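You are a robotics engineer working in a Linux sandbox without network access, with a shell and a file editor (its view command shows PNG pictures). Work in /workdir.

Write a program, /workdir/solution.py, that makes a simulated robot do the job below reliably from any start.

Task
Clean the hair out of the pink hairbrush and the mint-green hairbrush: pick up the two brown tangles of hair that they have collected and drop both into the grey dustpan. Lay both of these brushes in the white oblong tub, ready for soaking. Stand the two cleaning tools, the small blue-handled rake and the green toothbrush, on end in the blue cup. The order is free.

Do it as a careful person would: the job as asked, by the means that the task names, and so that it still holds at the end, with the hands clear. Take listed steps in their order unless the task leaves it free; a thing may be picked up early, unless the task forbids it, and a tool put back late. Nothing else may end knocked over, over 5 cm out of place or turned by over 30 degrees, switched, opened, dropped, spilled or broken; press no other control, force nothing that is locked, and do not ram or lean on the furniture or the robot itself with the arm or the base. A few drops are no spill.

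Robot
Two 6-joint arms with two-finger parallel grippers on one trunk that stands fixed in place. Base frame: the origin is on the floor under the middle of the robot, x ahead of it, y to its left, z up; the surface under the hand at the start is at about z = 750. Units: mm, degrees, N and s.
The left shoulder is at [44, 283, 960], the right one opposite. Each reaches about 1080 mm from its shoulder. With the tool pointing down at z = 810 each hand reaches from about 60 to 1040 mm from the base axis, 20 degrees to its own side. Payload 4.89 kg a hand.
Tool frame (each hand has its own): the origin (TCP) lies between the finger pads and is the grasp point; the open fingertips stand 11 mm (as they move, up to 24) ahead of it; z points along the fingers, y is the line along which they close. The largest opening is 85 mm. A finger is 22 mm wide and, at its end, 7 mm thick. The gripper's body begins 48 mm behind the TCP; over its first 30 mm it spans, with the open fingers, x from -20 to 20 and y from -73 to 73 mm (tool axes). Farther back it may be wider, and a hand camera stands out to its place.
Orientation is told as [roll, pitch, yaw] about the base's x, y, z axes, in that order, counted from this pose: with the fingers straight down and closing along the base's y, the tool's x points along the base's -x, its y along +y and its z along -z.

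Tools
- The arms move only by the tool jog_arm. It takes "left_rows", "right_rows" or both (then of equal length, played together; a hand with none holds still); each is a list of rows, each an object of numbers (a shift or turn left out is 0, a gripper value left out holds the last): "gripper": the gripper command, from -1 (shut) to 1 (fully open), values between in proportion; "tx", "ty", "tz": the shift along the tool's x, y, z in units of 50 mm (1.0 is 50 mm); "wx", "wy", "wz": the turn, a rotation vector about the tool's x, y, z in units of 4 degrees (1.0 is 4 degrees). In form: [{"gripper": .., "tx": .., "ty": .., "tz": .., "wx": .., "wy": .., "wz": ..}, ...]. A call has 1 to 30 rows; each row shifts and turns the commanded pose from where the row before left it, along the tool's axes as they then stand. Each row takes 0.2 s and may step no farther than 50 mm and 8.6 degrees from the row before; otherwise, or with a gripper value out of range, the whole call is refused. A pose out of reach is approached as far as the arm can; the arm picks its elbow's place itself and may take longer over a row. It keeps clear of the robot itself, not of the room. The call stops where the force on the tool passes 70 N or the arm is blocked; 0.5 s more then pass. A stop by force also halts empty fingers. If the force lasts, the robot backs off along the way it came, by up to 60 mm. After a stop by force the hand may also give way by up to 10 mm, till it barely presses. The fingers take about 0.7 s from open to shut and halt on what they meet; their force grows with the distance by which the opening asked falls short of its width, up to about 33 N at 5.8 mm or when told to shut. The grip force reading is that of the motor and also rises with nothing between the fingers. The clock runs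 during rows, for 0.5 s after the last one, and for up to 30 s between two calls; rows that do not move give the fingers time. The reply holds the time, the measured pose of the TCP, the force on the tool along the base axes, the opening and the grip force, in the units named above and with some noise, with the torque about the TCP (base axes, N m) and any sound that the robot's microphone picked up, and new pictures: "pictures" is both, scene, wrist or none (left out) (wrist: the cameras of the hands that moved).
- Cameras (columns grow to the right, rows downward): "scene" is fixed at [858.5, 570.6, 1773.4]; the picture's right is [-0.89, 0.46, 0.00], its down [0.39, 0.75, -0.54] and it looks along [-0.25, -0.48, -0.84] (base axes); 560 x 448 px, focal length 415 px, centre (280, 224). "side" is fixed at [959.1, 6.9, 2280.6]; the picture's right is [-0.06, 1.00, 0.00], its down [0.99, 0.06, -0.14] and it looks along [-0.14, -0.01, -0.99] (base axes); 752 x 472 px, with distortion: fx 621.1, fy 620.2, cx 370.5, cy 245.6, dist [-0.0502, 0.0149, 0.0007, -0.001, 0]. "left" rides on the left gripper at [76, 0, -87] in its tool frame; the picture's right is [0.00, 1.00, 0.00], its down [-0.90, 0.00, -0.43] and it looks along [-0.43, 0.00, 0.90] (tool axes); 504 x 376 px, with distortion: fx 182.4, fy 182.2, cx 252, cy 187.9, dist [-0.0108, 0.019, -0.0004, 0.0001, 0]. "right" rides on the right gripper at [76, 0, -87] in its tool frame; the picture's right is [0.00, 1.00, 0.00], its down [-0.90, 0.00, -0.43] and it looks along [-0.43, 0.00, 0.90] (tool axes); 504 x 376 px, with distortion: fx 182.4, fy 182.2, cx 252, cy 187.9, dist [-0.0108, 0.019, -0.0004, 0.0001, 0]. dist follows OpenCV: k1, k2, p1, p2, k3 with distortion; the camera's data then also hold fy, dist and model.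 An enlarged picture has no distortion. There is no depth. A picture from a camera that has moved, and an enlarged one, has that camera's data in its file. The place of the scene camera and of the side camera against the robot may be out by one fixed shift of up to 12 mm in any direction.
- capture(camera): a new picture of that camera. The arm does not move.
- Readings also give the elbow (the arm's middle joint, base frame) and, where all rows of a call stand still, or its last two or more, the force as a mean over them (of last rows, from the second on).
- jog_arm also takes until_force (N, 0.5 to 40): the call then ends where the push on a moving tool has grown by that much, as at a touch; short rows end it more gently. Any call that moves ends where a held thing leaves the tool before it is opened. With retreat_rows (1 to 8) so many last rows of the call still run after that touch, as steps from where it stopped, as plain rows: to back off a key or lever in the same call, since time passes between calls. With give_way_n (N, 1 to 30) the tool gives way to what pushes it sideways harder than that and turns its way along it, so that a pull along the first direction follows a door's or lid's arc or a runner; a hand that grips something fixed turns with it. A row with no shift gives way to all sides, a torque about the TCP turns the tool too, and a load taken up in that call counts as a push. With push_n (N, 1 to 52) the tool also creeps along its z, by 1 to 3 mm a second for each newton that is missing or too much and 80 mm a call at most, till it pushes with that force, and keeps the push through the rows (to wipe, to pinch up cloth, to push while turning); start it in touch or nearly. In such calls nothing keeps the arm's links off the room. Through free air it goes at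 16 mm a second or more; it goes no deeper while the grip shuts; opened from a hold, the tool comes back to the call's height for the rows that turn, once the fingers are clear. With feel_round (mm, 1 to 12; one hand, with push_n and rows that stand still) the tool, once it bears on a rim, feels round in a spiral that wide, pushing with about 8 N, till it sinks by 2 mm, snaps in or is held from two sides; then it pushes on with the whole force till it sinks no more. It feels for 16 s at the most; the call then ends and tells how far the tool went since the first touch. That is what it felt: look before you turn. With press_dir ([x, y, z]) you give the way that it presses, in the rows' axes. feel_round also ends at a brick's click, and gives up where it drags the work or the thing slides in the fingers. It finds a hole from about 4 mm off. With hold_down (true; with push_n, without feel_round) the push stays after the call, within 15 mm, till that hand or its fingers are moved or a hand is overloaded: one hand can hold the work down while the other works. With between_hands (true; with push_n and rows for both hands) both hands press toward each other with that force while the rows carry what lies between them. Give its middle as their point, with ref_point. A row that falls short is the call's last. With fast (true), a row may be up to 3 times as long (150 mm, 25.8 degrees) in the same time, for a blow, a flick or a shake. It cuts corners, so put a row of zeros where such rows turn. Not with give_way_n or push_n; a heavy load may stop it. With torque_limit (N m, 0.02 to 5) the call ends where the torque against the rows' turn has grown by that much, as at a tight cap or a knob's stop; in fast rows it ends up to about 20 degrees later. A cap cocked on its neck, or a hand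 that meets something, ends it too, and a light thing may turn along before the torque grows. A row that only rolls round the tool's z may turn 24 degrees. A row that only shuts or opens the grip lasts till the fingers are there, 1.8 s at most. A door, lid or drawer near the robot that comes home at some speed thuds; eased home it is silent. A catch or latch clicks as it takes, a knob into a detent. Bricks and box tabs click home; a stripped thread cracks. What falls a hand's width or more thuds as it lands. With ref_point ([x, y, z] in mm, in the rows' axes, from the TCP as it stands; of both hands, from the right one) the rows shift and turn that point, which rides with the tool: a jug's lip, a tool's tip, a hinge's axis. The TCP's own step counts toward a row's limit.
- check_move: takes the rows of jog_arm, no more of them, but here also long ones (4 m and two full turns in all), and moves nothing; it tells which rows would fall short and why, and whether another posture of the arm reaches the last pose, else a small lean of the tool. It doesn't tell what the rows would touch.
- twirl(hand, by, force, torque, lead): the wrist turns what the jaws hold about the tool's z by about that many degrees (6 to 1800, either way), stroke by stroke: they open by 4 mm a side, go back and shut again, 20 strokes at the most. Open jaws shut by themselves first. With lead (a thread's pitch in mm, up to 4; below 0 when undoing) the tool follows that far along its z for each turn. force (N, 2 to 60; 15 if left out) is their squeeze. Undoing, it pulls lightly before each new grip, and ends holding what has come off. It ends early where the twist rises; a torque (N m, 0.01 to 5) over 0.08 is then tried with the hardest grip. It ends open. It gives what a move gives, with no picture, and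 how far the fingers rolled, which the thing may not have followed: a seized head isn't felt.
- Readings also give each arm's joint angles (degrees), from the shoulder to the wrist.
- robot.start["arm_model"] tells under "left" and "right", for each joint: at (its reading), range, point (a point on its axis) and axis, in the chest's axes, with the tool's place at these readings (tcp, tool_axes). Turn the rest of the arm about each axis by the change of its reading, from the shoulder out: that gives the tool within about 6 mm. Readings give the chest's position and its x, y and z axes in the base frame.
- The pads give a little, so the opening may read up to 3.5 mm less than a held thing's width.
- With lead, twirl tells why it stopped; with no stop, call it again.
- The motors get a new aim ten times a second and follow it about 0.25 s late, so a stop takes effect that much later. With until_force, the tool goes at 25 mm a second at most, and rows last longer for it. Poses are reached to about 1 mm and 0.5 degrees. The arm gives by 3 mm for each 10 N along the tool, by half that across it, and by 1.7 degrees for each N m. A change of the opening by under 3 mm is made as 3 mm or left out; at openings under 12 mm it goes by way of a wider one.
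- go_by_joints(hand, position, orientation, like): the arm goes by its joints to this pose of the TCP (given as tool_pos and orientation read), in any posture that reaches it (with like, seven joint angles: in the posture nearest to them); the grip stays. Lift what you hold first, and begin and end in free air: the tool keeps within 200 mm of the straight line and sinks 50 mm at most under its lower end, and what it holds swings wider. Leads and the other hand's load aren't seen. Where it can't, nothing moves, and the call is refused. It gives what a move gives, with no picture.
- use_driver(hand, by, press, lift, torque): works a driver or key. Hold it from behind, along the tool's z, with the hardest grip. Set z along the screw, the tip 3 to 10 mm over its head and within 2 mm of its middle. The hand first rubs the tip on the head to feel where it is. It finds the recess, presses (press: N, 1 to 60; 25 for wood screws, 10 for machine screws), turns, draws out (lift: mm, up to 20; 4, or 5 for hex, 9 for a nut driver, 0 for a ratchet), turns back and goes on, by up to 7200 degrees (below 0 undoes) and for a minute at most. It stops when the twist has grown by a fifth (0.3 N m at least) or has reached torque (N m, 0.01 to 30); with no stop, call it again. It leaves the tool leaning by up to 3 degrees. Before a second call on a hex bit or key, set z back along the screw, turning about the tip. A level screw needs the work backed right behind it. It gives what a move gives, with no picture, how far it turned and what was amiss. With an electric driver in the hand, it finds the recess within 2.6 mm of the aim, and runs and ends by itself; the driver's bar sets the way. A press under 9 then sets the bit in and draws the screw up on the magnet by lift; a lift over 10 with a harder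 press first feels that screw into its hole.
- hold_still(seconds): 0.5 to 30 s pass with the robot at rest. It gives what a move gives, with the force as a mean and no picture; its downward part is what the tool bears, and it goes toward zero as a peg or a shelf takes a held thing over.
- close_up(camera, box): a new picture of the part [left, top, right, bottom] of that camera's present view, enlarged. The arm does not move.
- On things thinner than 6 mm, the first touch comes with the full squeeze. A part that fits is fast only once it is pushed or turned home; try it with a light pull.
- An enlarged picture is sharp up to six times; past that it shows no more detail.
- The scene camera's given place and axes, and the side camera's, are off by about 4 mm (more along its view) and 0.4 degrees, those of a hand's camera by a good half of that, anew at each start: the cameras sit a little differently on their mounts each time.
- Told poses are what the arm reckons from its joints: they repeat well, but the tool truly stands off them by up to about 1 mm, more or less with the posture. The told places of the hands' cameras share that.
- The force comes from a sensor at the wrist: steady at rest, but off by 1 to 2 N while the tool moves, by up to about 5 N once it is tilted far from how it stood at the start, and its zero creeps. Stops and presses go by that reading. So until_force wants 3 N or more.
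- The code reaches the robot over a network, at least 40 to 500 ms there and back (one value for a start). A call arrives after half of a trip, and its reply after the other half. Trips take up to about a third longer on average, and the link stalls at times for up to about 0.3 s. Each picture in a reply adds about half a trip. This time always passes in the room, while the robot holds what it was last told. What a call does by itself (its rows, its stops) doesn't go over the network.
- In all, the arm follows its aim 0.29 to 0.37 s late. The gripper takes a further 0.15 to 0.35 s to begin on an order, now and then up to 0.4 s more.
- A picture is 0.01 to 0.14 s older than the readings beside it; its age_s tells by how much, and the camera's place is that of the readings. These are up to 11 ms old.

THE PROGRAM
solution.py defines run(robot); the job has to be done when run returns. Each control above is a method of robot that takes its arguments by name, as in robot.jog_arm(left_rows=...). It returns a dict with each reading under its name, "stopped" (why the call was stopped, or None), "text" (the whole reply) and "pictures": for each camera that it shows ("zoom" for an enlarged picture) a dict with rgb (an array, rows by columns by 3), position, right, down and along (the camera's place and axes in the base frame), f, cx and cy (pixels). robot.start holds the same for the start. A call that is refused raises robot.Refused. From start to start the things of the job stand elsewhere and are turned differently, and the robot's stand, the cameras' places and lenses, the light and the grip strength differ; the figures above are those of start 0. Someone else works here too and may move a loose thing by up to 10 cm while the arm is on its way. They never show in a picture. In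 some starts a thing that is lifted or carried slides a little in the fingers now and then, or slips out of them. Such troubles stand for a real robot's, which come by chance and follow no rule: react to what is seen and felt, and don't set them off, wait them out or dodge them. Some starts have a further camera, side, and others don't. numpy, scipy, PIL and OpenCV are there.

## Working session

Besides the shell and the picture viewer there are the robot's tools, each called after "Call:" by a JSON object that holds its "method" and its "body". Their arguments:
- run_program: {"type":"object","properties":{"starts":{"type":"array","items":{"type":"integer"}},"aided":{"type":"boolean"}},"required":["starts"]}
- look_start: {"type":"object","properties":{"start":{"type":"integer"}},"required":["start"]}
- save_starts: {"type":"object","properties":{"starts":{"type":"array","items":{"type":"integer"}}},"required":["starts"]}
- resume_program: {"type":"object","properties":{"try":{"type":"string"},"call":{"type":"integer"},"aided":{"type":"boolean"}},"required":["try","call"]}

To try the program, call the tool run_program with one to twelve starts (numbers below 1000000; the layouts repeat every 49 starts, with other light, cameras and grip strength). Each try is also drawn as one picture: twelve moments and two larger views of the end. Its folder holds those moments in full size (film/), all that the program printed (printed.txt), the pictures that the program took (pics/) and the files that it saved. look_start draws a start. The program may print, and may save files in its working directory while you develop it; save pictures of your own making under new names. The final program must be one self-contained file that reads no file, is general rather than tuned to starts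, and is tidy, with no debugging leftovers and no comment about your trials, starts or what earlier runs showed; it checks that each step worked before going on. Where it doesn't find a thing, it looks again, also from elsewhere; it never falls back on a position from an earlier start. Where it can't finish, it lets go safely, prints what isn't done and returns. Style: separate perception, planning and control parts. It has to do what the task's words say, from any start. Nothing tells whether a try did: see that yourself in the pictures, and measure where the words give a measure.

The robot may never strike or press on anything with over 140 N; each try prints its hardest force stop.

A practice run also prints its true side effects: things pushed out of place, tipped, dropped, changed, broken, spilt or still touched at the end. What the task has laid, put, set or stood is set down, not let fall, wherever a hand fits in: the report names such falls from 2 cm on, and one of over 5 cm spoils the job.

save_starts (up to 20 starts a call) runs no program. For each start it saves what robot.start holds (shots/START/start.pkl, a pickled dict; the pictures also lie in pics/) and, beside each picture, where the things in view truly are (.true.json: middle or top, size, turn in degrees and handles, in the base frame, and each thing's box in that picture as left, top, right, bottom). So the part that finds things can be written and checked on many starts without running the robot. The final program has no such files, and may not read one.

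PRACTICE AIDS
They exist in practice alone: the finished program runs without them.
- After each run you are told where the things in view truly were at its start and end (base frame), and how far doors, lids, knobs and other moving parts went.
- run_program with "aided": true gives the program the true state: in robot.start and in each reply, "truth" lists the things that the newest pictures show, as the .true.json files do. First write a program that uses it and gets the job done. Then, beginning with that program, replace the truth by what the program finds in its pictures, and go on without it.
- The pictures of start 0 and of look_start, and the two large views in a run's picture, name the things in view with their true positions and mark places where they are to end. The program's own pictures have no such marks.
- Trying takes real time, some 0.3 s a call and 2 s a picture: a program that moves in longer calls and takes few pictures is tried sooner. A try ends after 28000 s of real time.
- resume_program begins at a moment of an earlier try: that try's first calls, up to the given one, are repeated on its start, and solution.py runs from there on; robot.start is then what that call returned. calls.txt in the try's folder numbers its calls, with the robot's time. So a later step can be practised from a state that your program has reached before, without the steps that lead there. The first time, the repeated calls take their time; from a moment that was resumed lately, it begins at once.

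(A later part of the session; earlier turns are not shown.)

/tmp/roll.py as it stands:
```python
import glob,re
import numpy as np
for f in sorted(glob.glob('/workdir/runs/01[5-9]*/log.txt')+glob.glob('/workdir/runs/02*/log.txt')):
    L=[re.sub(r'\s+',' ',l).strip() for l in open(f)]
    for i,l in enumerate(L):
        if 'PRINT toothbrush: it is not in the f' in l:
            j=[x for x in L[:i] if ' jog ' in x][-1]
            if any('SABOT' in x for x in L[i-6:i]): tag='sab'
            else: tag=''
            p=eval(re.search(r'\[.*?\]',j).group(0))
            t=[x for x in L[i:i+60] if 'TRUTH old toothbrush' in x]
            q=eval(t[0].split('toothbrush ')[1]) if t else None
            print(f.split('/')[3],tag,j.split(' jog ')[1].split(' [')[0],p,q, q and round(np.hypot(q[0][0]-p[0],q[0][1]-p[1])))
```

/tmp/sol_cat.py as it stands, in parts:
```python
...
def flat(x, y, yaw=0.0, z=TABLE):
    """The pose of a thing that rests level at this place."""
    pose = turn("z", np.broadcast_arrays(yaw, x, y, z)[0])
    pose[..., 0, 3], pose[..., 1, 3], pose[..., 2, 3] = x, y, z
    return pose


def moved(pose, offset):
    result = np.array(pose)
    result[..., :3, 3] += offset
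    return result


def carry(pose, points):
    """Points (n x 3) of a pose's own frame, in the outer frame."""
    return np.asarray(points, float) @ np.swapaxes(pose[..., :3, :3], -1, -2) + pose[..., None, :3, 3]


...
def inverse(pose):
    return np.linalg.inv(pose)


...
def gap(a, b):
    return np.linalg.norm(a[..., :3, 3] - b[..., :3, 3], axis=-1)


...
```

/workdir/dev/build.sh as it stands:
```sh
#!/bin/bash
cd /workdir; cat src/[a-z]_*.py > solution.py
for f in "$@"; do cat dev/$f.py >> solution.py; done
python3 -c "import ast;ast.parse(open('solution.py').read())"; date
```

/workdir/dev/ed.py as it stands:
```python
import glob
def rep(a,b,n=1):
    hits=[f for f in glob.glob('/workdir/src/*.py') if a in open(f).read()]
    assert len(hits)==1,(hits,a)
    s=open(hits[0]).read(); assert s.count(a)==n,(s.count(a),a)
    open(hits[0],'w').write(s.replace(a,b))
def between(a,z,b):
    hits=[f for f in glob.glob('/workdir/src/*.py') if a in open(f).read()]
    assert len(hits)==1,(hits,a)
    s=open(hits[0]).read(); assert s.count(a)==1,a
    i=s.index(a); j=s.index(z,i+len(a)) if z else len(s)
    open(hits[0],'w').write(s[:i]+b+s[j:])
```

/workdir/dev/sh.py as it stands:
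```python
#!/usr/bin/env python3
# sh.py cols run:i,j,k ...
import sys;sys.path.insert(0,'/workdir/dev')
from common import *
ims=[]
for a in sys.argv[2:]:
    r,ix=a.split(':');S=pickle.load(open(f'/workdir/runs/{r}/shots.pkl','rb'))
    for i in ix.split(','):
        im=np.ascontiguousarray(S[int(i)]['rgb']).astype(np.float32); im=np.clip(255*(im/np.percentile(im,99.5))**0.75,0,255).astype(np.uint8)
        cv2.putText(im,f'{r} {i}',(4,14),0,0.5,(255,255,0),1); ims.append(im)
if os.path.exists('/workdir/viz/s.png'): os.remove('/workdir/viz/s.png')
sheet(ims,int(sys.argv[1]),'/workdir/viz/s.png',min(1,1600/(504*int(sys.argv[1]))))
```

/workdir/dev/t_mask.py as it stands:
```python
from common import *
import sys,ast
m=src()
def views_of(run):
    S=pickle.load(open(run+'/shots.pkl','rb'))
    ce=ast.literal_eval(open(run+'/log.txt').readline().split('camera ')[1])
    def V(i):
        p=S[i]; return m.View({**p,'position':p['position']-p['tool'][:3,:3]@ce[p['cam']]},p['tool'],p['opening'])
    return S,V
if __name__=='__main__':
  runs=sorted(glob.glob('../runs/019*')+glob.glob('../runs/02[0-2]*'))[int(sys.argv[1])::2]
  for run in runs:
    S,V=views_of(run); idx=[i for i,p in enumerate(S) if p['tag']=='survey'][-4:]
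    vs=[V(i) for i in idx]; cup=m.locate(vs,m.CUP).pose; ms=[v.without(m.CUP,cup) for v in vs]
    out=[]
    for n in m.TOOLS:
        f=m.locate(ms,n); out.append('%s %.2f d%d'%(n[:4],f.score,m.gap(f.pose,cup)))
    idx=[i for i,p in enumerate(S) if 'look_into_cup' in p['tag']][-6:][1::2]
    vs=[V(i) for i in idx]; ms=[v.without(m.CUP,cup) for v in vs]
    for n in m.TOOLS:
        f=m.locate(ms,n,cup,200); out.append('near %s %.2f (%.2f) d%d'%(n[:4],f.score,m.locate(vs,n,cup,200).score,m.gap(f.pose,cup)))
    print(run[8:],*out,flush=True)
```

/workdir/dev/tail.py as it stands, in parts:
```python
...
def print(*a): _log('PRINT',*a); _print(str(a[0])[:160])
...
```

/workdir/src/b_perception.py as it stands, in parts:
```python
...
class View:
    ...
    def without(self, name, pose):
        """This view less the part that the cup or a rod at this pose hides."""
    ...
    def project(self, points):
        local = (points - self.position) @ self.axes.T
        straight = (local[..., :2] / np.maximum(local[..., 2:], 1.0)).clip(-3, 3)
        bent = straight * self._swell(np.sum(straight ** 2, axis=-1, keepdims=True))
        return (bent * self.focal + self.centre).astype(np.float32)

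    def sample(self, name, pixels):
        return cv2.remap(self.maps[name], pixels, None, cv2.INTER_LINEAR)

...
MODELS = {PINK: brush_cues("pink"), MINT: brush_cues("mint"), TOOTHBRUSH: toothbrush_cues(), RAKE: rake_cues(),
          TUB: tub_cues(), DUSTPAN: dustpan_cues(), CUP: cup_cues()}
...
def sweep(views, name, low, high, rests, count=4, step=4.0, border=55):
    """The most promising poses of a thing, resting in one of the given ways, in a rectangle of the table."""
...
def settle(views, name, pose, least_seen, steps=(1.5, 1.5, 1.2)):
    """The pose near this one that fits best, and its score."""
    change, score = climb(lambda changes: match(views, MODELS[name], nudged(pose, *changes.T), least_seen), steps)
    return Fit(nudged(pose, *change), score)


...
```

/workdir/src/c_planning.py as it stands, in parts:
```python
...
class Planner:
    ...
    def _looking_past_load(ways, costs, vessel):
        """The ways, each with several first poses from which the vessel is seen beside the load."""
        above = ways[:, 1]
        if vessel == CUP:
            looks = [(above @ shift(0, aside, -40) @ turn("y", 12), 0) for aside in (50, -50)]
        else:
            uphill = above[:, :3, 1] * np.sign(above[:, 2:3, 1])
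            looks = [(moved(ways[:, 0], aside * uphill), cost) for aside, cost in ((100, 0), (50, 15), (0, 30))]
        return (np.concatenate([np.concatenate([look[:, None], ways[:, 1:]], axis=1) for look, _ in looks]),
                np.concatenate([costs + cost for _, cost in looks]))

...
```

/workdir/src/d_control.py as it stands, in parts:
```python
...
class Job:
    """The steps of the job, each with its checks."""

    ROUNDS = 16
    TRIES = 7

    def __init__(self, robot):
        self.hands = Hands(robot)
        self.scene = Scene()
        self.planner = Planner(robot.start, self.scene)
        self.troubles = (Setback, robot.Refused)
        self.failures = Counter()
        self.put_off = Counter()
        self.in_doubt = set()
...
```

```bash
cd /workdir/dev; python t_slips.py tooth 027; python /tmp/roll.py | grep 027_; grep -n "PRINT" ../runs/027_start312/log.txt
```

```text
tooth 027_start254 z 776.9 roll 0 pitch 27 w 10.9 F 2.5 [10.9, 10.9, 10.9, 10.9] slid 0 
tooth 027_start257 z 774.3 roll 0 pitch 0 w 14.0 F 1.5 [14.0, 14.0, 14.0, 14.0] slid 1 
tooth 027_start257 z 776.6 roll 0 pitch 28 w 10.9 F 3.0 [0.0] slid 0 l 7 pick_up/withdraw row 5
tooth 027_start257 z 776.4 roll 0 pitch 28 w 10.9 F 2.9 [0.0] slid 0 l 7 pick_up/withdraw row 6
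tooth 027_start257 z 774.4 roll 0 pitch 0 w 14.3 F 1.5 [0.0] slid 0 l 7 pick_up/withdraw row 7
tooth 027_start257 z 774.3 roll 0 pitch 0 w 14.3 F 2.0 [14.3, 14.3, 14.3, 14.3] slid 0 
tooth 027_start257 z 776.6 roll 0 pitch 28 w 10.9 F 1.3 [10.9, 10.9, 10.9, 10.9] slid 0 
tooth 027_start259 z 776.4 roll 0 pitch 27 w 10.8 F 1.1 [0.0] slid 0 r 7 pick_up/withdraw row 5
tooth 027_start259 z 776.1 roll 0 pitch 27 w 11.2 F 1.4 [11.2, 0.0] slid 0 r 25 put_down/home_in row 9
tooth 027_start259 z 776.3 roll 0 pitch 27 w 8.6 F -1.0 [8.6, 8.6, 8.6, 8.6] slid 0 
tooth 027_start302 z 776.8 roll 0 pitch 27 w 10.8 F -0.3 [10.8, 10.8, 10.8, 10.8] slid 0 
tooth 027_start304 z 774.1 roll 0 pitch 0 w 14.7 F 1.1 [14.7, 14.5, 14.5, 14.5] slid 0 
tooth 027_start304 z 776.4 roll 0 pitch 28 w 10.7 F 0.7 [0.0] slid 0 r 7 pick_up/withdraw row 7
tooth 027_start304 z 776.2 roll 0 pitch 28 w 10.7 F 1.4 [10.7, 10.7, 10.7, 10.7] slid 0 
tooth 027_start309 z 774.2 roll 0 pitch 0 w 14.4 F 0.6 [14.4, 14.4, 14.4, 14.4] slid 0 
tooth 027_start309 z 776.7 roll 0 pitch 28 w 10.9 F 1.8 [10.9, 10.9, 10.9, 10.9] slid 0 
tooth 027_start312 z 775.9 roll 0 pitch 28 w 10.9 F 4.1 [10.9, 10.9, 10.9, 10.9] slid 0 
tooth 027_start314 z 776.1 roll 0 pitch 40 w 14.1 F 4.0 [14.1, 14.1, 14.1, 14.1] slid 0 
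tooth 027_start314 z 776.9 roll 0 pitch 27 w 10.9 F 2.7 [10.9, 10.9, 10.9, 10.9] slid 0 
tooth 027_start315 z 777.1 roll 0 pitch 28 w 10.7 F 6.7 [10.7, 10.7, 10.7, 10.7] slid 0 
tooth 027_start317 z 774.6 roll 0 pitch 0 w 14.5 F 1.1 [0.0] slid 0 r 8 pick_up/withdraw row 7
tooth 027_start317 z 774.7 roll 0 pitch 0 w 14.5 F 2.9 [14.5, 14.5, 14.5, 14.5] slid 0 
tooth 027_start317 z 777.1 roll 0 pitch 27 w 11.2 F 3.7 [11.2, 11.2, 11.2, 11.2] slid 0 
tooth 027_start319 z 776.7 roll 0 pitch 28 w 10.8 F 1.7 [10.8, 10.8, 10.8, 10.8] slid 0 
tooth 027_start325 z 776.7 roll 0 pitch 27 w 10.8 F 1.8 [10.8, 10.8, 10.8, 10.8] slid 0 
('mint hairbrush', 0, 'p<=20') [12, 0, 1]
('mint hairbrush', 0, 'p>20') [1, 0, 0]
('mint hairbrush', 5, 'p<=20') [2, 0, 0]
('pink hairbrush', 0, 'p<=20') [11, 0, 5]
('pink hairbrush', 0, 'p>20') [1, 0, 0]
('pink hairbrush', 5, 'p<=20') [1, 0, 0]
('pink hairbrush', 5, 'p>20') [2, 0, 0]
('rake', 0, 'p<=20') [5, 0, 1]
('rake', 0, 'p>20') [12, 0, 1]
('toothbrush', 0, 'p<=20') [7, 2, 1]
('toothbrush', 0, 'p>20') [18, 5, 0]
027_start257  l 7 pick_up/withdraw [724.9, 161.8, 834.1] ([703.0, 160.0, 758.0], 1.0, 11) 22
027_start257  l 7 pick_up/withdraw [735.3, 161.7, 855.6] ([710.0, 162.0, 758.0], 0.0, 0) 25
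027_start257  l 7 pick_up/withdraw [788.5, 179.0, 877.8] ([777.0, 177.0, 758.0], 1.0, 11) 12
027_start259  r 7 pick_up/withdraw [658.9, 199.7, 836.7] ([681.0, 205.0, 758.0], -165.0, 0) 23
027_start259  r 25 put_down/home_in [736.2, 28.4, 930.1] ([739.0, 87.0, 757.0], 140.0, 96) 59
027_start304  r 7 pick_up/withdraw [735.1, -182.3, 875.2] ([726.0, -184.0, 758.0], 28.0, 0) 9
027_start317  r 8 pick_up/withdraw [552.7, 279.8, 863.4] ([536.0, 301.0, 758.0], 101.0, 11) 27
103: 142.9  611 PRINT mint hairbrush: the tub is no longer where it was
158: 212.8  817 PRINT mint hairbrush: the tub is no longer where it was
376: 506.2 1543 PRINT The job is done.
```

```bash
cd /workdir/dev; grep -B8 -A2 "PRINT mint" ../runs/027_start312/log.txt | cut -c1-170; grep "locate tub" ../runs/027_start312/log.txt | cut -c1-150
```

```text
 138.9  600 #68 jog l 3 put_down/home_in [977.9, 264.6, 959.7] [-20, -10, 6] w 20.8 F [-0.4, 0.0, -0.4] 
 141.2  603 #69 capture left put_down/home_in shot 23
 141.2  603       TRUTH mint hairbrush ([966.0, 261.0, 948.0], -177.0, 20)
 141.2  603       locate tub [982. 377. 750.] 2 score 0.62 err -52.2 -144.5 -1.0
 141.2  608 #70 jog l 1 put_down/home_in [985.8, 291.6, 954.2] [-15, -10, 4] w 20.8 F [0.7, -0.5, 0.4] 
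 142.9  611 #71 capture left put_down/home_in shot 24
 142.9  611       TRUTH mint hairbrush ([973.0, 289.0, 941.0], -178.0, 15)
 142.9  611       locate tub [983. 447. 750.] 3 score 0.60 err -57.2 -214.2 0.1
 142.9  611 PRINT mint hairbrush: the tub is no longer where it was
 142.9  618 #72 jog l 6 let_go_safely [870.7, 53.7, 879.4] [0, -10, -10] w 20.8 F [0.4, -0.2, -0.1] 
 145.6  623 #73 jog l 5 let_go_safely/hover [878.8, 52.5, 801.2] [0, -10, -10] w 20.8 F [0.2, 0.6, 0.9] 
--
 209.1  808 #104 jog l 3 put_down/home_in [979.4, 265.9, 960.8] [-20, -10, 7] w 21.1 F [0.1, -0.1, -0.4] 
 211.2  810 #105 capture left put_down/home_in shot 38
 211.2  810       TRUTH mint hairbrush ([969.0, 262.0, 949.0], -177.0, 20)
 211.2  810       locate tub [982. 377. 750.] 2 score 0.64 err -52.9 -144.7 -0.6
 211.2  815 #106 jog l 1 put_down/home_in [986.5, 291.9, 953.6] [-15, -10, 5] w 21.1 F [0.0, -0.8, 0.1] 
 212.8  817 #107 capture left put_down/home_in shot 39
 212.8  817       TRUTH mint hairbrush ([975.0, 289.0, 942.0], -178.0, 15)
 212.8  817       locate tub [983. 449. 750.] -179 score 0.59 err -57.4 -216.2 -2.1
 212.8  817 PRINT mint hairbrush: the tub is no longer where it was
 212.8  824 #108 jog l 6 let_go_safely [869.9, 53.7, 881.3] [0, -10, -8] w 21.1 F [0.3, -0.1, -0.1] 
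 216.3  830 #109 jog l 5 let_go_safely/hover [878.1, 50.8, 800.9] [0, -10, -9] w 21.1 F [-0.6, 0.7, 0.1] 
   7.9   24       locate tub [939. 231. 750.] 2 score 1.08 err -2.0 -0.8 -0.6
 138.9  596       locate tub [974. 340. 750.] 2 score 0.66 err -42.8 -108.2 -0.6
 141.2  603       locate tub [982. 377. 750.] 2 score 0.62 err -52.2 -144.5 -1.0
 142.9  611       locate tub [983. 447. 750.] 3 score 0.60 err -57.2 -214.2 0.1
 164.6  672       locate tub [939. 231. 750.] 3 score 0.97 err -1.8 -0.7 -0.4
 209.1  802       locate tub [974. 341. 750.] 3 score 0.62 err -42.6 -108.5 -0.2
 211.2  810       locate tub [982. 377. 750.] 2 score 0.64 err -52.9 -144.7 -0.6
 212.8  817       locate tub [983. 449. 750.] -179 score 0.59 err -57.4 -216.2 -2.1
 234.6  872       locate tub [940. 231. 750.] 3 score 0.96 err -2.6 -0.9 -0.4
 275.4  983       locate tub [944. 230. 750.] 3 score 0.57 err -7.3 0.6 0.1
 353.3 1205       locate tub [945. 230. 750.] 2 score 1.02 err -7.7 0.1 -0.7
 493.3 1520       locate tub [939. 231. 750.] 3 score 0.98 err -2.2 -0.6 -0.4
```

```bash
cd /workdir/dev; grep -n "put_down/home_in shot" ../runs/027_start312/log.txt | head -12; python sh.py 3 027_start312:22,23,37,52,53,1
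```

```text
92: 138.9  595 #67 capture left put_down/home_in shot 22
96: 141.2  603 #69 capture left put_down/home_in shot 23
100: 142.9  611 #71 capture left put_down/home_in shot 24
147: 209.1  802 #103 capture left put_down/home_in shot 37
151: 211.2  810 #105 capture left put_down/home_in shot 38
155: 212.8  817 #107 capture left put_down/home_in shot 39
202: 275.4  983 #139 capture left put_down/home_in shot 52
206: 278.4  994 #141 capture left put_down/home_in shot 53
225: 316.9 1097 #156 capture right put_down/home_in shot 57
228: 318.7 1105 #158 capture right put_down/home_in shot 58
233: 321.6 1115 #161 capture right put_down/home_in shot 59
236: 323.6 1121 #163 capture right put_down/home_in shot 60
```

View /workdir/viz/s.png

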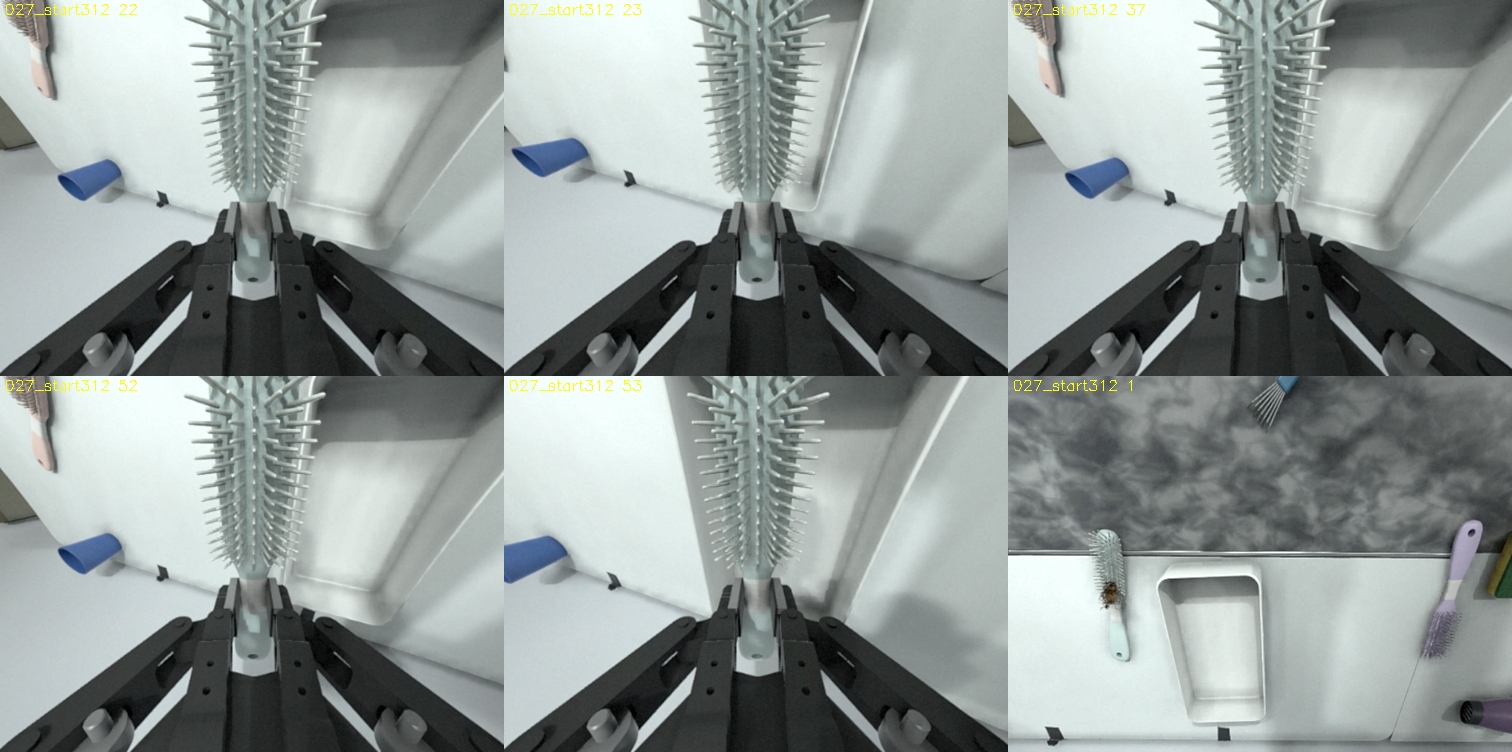

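```bash
cd /workdir/dev; grep -c "TRUTH soaking" ../runs/0{19,2?}_*/log.txt | grep -v ":0"; cat > /tmp/y.py <<'E'
from t_mask import *
for run in sorted(glob.glob('../runs/02[267]*'))[int(sys.argv[1])::2]:
    S,V=views_of(run); o=[]
    for i,p in enumerate(S):
        if p['tag']=='put_down/home_in' and p['load'] and p['load'][1] in m.BRUSHES and S[i-1]['tag']!=p['tag'] and m.gap(p['tool'],p['poses']['tub'])<300:
            t=[t for q in S[:i+1] for t in q['truth'] if 'tub' in t['name']][-1]; c=t.get('centre',t.get('top')); true=m.flat(c[0],c[1],t['yaw'])
            v=V(i).without(p['load'][1],p['tool']@p['load'][2])
            f=m.settle([v],m.TUB,true,0.45)
            ps=m.sweep([v],m.TUB,true[:2,3]-140,true[:2,3]+140,[np.eye(4)],count=7)
            fs=[m.settle([v],m.TUB,q,0.45) for q in ps]; wrong=max([x.score for x in fs if m.gap(x.pose,true)>20],default=0)
            seen=v.sample('seen',v.project(m.carry(true[None],m.MODELS[m.TUB][0].points))).mean()
            d=m.inverse(true)@f.pose
            o.append('#%d s%.2f w%.2f v%.2f e%d,%d y%d|'%(i,f.score,wrong,seen,d[0,3],d[1,3],abs((m.inverse(true)@p['tool'])[1,3])))
    print(run[8:],*o,flush=True)
E
export PYTHONPATH=.:$PYTHONPATH; (python /tmp/y.py 0 > /tmp/o0 & python /tmp/y.py 1 > /tmp/o1; wait); sort /tmp/o0 /tmp/o1
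```

```text
../runs/024_start163/log.txt:1
../runs/024_start164/log.txt:1
../runs/026_start269/log.txt:2
022_start101 #39 s1.17 w0.69 v0.62 e-2,0 y76| #49 s1.01 w0.66 v0.67 e0,1 y76|
022_start103 #22 s1.17 w0.50 v0.71 e0,1 y73| #27 s1.02 w0.64 v0.73 e1,-1 y84|
022_start106 #28 s1.21 w0.58 v0.68 e0,-2 y77| #33 s1.12 w0.86 v0.53 e0,-2 y74|
022_start108 #40 s1.23 w0.57 v0.67 e0,2 y78| #45 s1.07 w0.52 v0.64 e-1,0 y75|
022_start111 #25 s1.16 w0.57 v0.72 e0,0 y78| #30 s1.01 w0.49 v0.66 e0,-1 y85|
022_start113 #25 s1.00 w0.51 v0.53 e0,2 y80| #35 s1.08 w0.67 v0.71 e1,2 y63|
022_start69 #22 s1.20 w0.50 v0.67 e-1,-1 y79| #27 s1.03 w0.59 v0.67 e-1,-1 y77|
022_start76 #42 s1.23 w0.65 v0.70 e0,-1 y76| #53 s1.10 w0.56 v0.47 e0,-2 y82|
022_start77 #22 s1.12 w0.59 v0.68 e-1,0 y76| #27 s1.03 w0.57 v0.66 e-1,2 y61|
022_start82 #58 s0.96 w0.44 v0.70 e0,0 y74| #68 s1.12 w0.51 v0.68 e1,0 y76|
022_start98 #22 s1.14 w0.87 v0.63 e-1,0 y76| #32 s0.93 w0.57 v0.71 e0,0 y75|
022_start99 #25 s1.07 w0.57 v0.68 e0,-2 y79| #35 s0.94 w0.54 v0.71 e0,0 y74|
026_start247 #22 s1.11 w0.67 v0.69 e-3,1 y74| #27 s1.26 w0.62 v0.70 e0,1 y79|
026_start251 #25 s1.03 w0.71 v0.66 e0,0 y78| #30 s1.12 w0.62 v0.68 e0,0 y73|
026_start254 #25 s0.96 w0.58 v0.69 e-2,-1 y73| #54 s0.83 w0.46 v0.53 e1,0 y85|
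026_start257 #22 s1.05 w0.81 v0.68 e-1,1 y75| #27 s0.98 w0.62 v0.72 e0,0 y76|
026_start259 #23 s1.14 w0.55 v0.68 e2,0 y73| #28 s1.04 w0.48 v0.61 e1,-1 y84|
026_start262 #22 s1.00 w0.49 v0.70 e-1,1 y74| #30 s1.22 w0.53 v0.66 e0,-1 y75|
026_start263 #22 s0.55 w0.61 v0.31 e-2,2 y76| #32 s1.04 w0.49 v0.67 e0,0 y74|
026_start266 #22 s1.02 w0.66 v0.66 e0,0 y72| #27 s1.08 w0.52 v0.41 e-2,1 y17|
026_start269 #22 s0.92 w0.68 v0.54 e-2,0 y72| #27 s1.17 w0.64 v0.63 e0,-1 y76|
026_start271 #48 s1.17 w0.65 v0.66 e0,0 y80| #60 s1.02 w0.60 v0.47 e1,0 y84|
026_start274 #23 s1.11 w0.81 v0.51 e0,0 y77| #28 s1.07 w0.61 v0.63 e0,1 y74|
026_start276 #25 s1.12 w0.79 v0.43 e0,0 y19| #30 s1.07 w0.45 v0.55 e0,2 y86|
027_start254 #26 s1.16 w0.56 v0.70 e0,1 y75| #31 s1.01 w0.58 v0.54 e0,0 y70|
027_start257 #22 s0.97 w0.62 v0.71 e0,0 y77| #27 s1.01 w0.68 v0.70 e0,1 y76|
027_start259 #23 s1.15 w0.68 v0.69 e1,0 y74| #28 s1.03 w0.56 v0.61 e1,-1 y84|
027_start302 #30 s1.20 w0.62 v0.69 e1,0 y72| #35 s1.07 w0.87 v0.53 e-1,-1 y77|
027_start304 #25 s1.24 w0.58 v0.63 e0,1 y79| #30 s1.11 w0.54 v0.62 e0,1 y74|
027_start309 #25 s0.78 w0.59 v0.47 e3,10 y236| #30 s0.87 w0.62 v0.70 e-2,1 y76| #40 s1.08 w0.59 v0.66 e1,2 y63|
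027_start312 #22 s0.58 w0.66 v0.29 e-5,0 y75| #37 s0.54 w0.68 v0.29 e-5,0 y75| #52 s0.58 w0.65 v0.30 e-7,0 y74| #64 s0.98 w0.52 v0.63 e0,0 y75|
027_start314 #22 s1.25 w0.56 v0.67 e-1,-1 y76| #27 s1.05 w0.67 v0.65 e-1,-1 y74|
027_start315 #25 s0.99 w0.65 v0.68 e0,0 y76| #30 s1.05 w0.60 v0.38 e-2,0 y15|
027_start317 #25 s0.79 w0.86 v0.34 e-1,1 y77| #30 s1.05 w0.65 v0.67 e0,1 y77|
027_start319 #51 s1.06 w0.55 v0.66 e0,0 y75| #61 s1.19 w0.71 v0.70 e1,1 y76|
027_start325 #25 s1.18 w0.73 v0.45 e2,0 y30| #30 s0.91 w0.67 v0.41 e1,0 y85|
```

```bash
cd /workdir/dev; python - <<'E'
from ed import *
rep('''            looks = [(moved(ways[:, 0], aside * uphill), cost) for aside, cost in ((100, 0), (50, 15), (0, 30))]
''','''            looks = [(moved(ways[:, 0], aside * uphill), 0.25 * (130 - aside)) for aside in (130, 100, 50, 0)]
''')
rep('''    ROUNDS = 16
    TRIES = 7
''','''    ROUNDS = 24
    TRIES = 10
''')
E
python lint.py; (python t_plan.py r $(seq 0 2 34) > /tmp/r_a2.txt &  python t_plan.py r $(seq 1 2 34) > /tmp/r_b2.txt; wait); sort -n /tmp/r_a.txt /tmp/r_b.txt | cut -d'|' -f1,2 > /tmp/r1;  sort -n /tmp/r_a2.txt /tmp/r_b2.txt | cut -d'|' -f1,2 > /tmp/r2; diff /tmp/r1 /tmp/r2 | grep '^[<>]' | sort -k2,2n -s | cut -c1-150 | head -50; grep -c NOPATH /tmp/r_a2.txt /tmp/r_b2.txt
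```

```text
unused []
unknown set()
unused in update {'goal'}
long [] lines 1896
< 0 mint l t10 c22>t22 c16 | pink relay r t0 c0  L100:75>161 l t0 c23>t20 c16 L50:143>193  
> 0 mint l t10 c22>t22 c16 | pink relay r t0 c0  L100:75>172 l t0 c23>t20 c16 L50:143>191  
< 3 mint l t20 c74>t28 c22 L0:114>129  | pink DRAG r t35 c99  
> 3 mint l t20 c74>t28 c22 L50:114>172  | pink DRAG r t35 c99  
< 6 mint l t11 c54>t22 c13 | pink l t21 c63>t29 c14 
> 6 mint l t11 c54>t23 c13 | pink l t21 c63>t28 c14 
< 8 mint DRAG l t30 c100  | pink r t10 c77>t22 c40 
> 8 mint DRAG l t30 c100  | pink r t10 c82>t22 c45 
< 9 mint relay r t40 c83  L50:116>184 l t0 c16>t20 c15 | pink l t21 c74>t29 c14 
> 9 mint relay r t40 c83  L50:116>177 l t0 c16>t20 c15 | pink l t21 c74>t29 c14 
< 10 mint DRAG r t25 c57  | pink r t0 c26>t20 c26 L50:128>178  
> 10 mint DRAG r t25 c57  | pink l t10 c27>t22 c17 L50:128>175  
< 13 mint relay l t40 c45  L0:141>176 l t0 c25>t20 c19 | pink l t30 c60>t33 c32 
> 13 mint relay l t40 c45  L0:141>176 l t0 c30>t26 c23 | pink l t30 c60>t33 c32 
< 14 mint l t10 c30>t22 c18 | pink DRAG r t30 c93  
> 14 mint l t10 c33>t22 c21 | pink DRAG r t30 c93  
< 15 mint relay r t40 c38 l t0 c18>t20 c16 | pink relay r t20 c25 l t0 c38>t20 c31 
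> 15 mint relay r t40 c38 l t0 c18>t20 c16 | pink relay r t20 c25 l t0 c43>t20 c36 
< 18 mint l t10 c30>t22 c17 | pink relay r t0 c6  L100:64>150 l t10 c23>t22 c17 
> 18 mint l t10 c32>t22 c19 | pink relay r t0 c6  L100:64>150 l t10 c23>t22 c17 
< 19 mint l t10 c29>t22 c16 | pink relay r t0 c10 l t10 c36>t18 c29 
> 19 mint l t10 c34>t22 c20 | pink relay r t0 c10 l t10 c36>t18 c29 
< 20 mint l t11 c78>t23 c15 | pink r t0 c43>t26 c39 L50:96>146  
> 20 mint l t11 c78>t23 c15 | pink r t0 c48>t26 c44 L50:96>146  
< 21 mint DRAG l t0 c3  | pink r t0 c51>t26 c47 L100:82>182  
> 21 mint DRAG l t0 c3  | pink r t0 c56>t26 c52 L100:82>182  
< 22 mint r t30 c54>t39 c26 L100:70>176  | pink l t0 c19>t20 c17 
> 22 mint r t30 c58>t39 c30 L100:70>176  | pink l t0 c19>t20 c17 
< 26 mint l t30 c50>t36 c22 | pink relay r t50 c76  L0:130>171 l t10 c37>t18 c26 
> 26 mint l t30 c51>t36 c24 | pink relay r t50 c76  L0:130>171 l t10 c41>t18 c30 
< 27 mint l t0 c22>t20 c17 | pink relay r t10 c10 l t0 c107>t10 c105 
> 27 mint l t0 c26>t20 c21 | pink relay r t10 c10 l t0 c107>t10 c105 
< 28 mint l t20 c34>t28 c17 L50:92>152  | pink r t0 c38>t26 c33 L50:103>153  
> 28 mint l t20 c34>t28 c17 L50:92>152  | pink r t0 c45>t26 c40 L50:103>153  
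< 29 mint l t30 c63>t36 c21 L0:113>138  | pink l t30 c50>t36 c21 
> 29 mint l t30 c63>t36 c22 L0:113>138  | pink l t30 c50>t36 c21 
< 30 mint l t10 c23>t22 c16 L0:98>104  | pink relay r t0 c4 l t0 c17>t20 c17 
> 30 mint l t10 c23>t22 c16 L50:98>154  | pink relay r t0 c4 l t0 c17>t20 c17 
/tmp/r_a2.txt:0
/tmp/r_b2.txt:0
```

```bash
cd /workdir; mkdir -p bak/v028; cp src/*.py bak/v028/; dev/build.sh tail
```

```text
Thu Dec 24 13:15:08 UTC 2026
```

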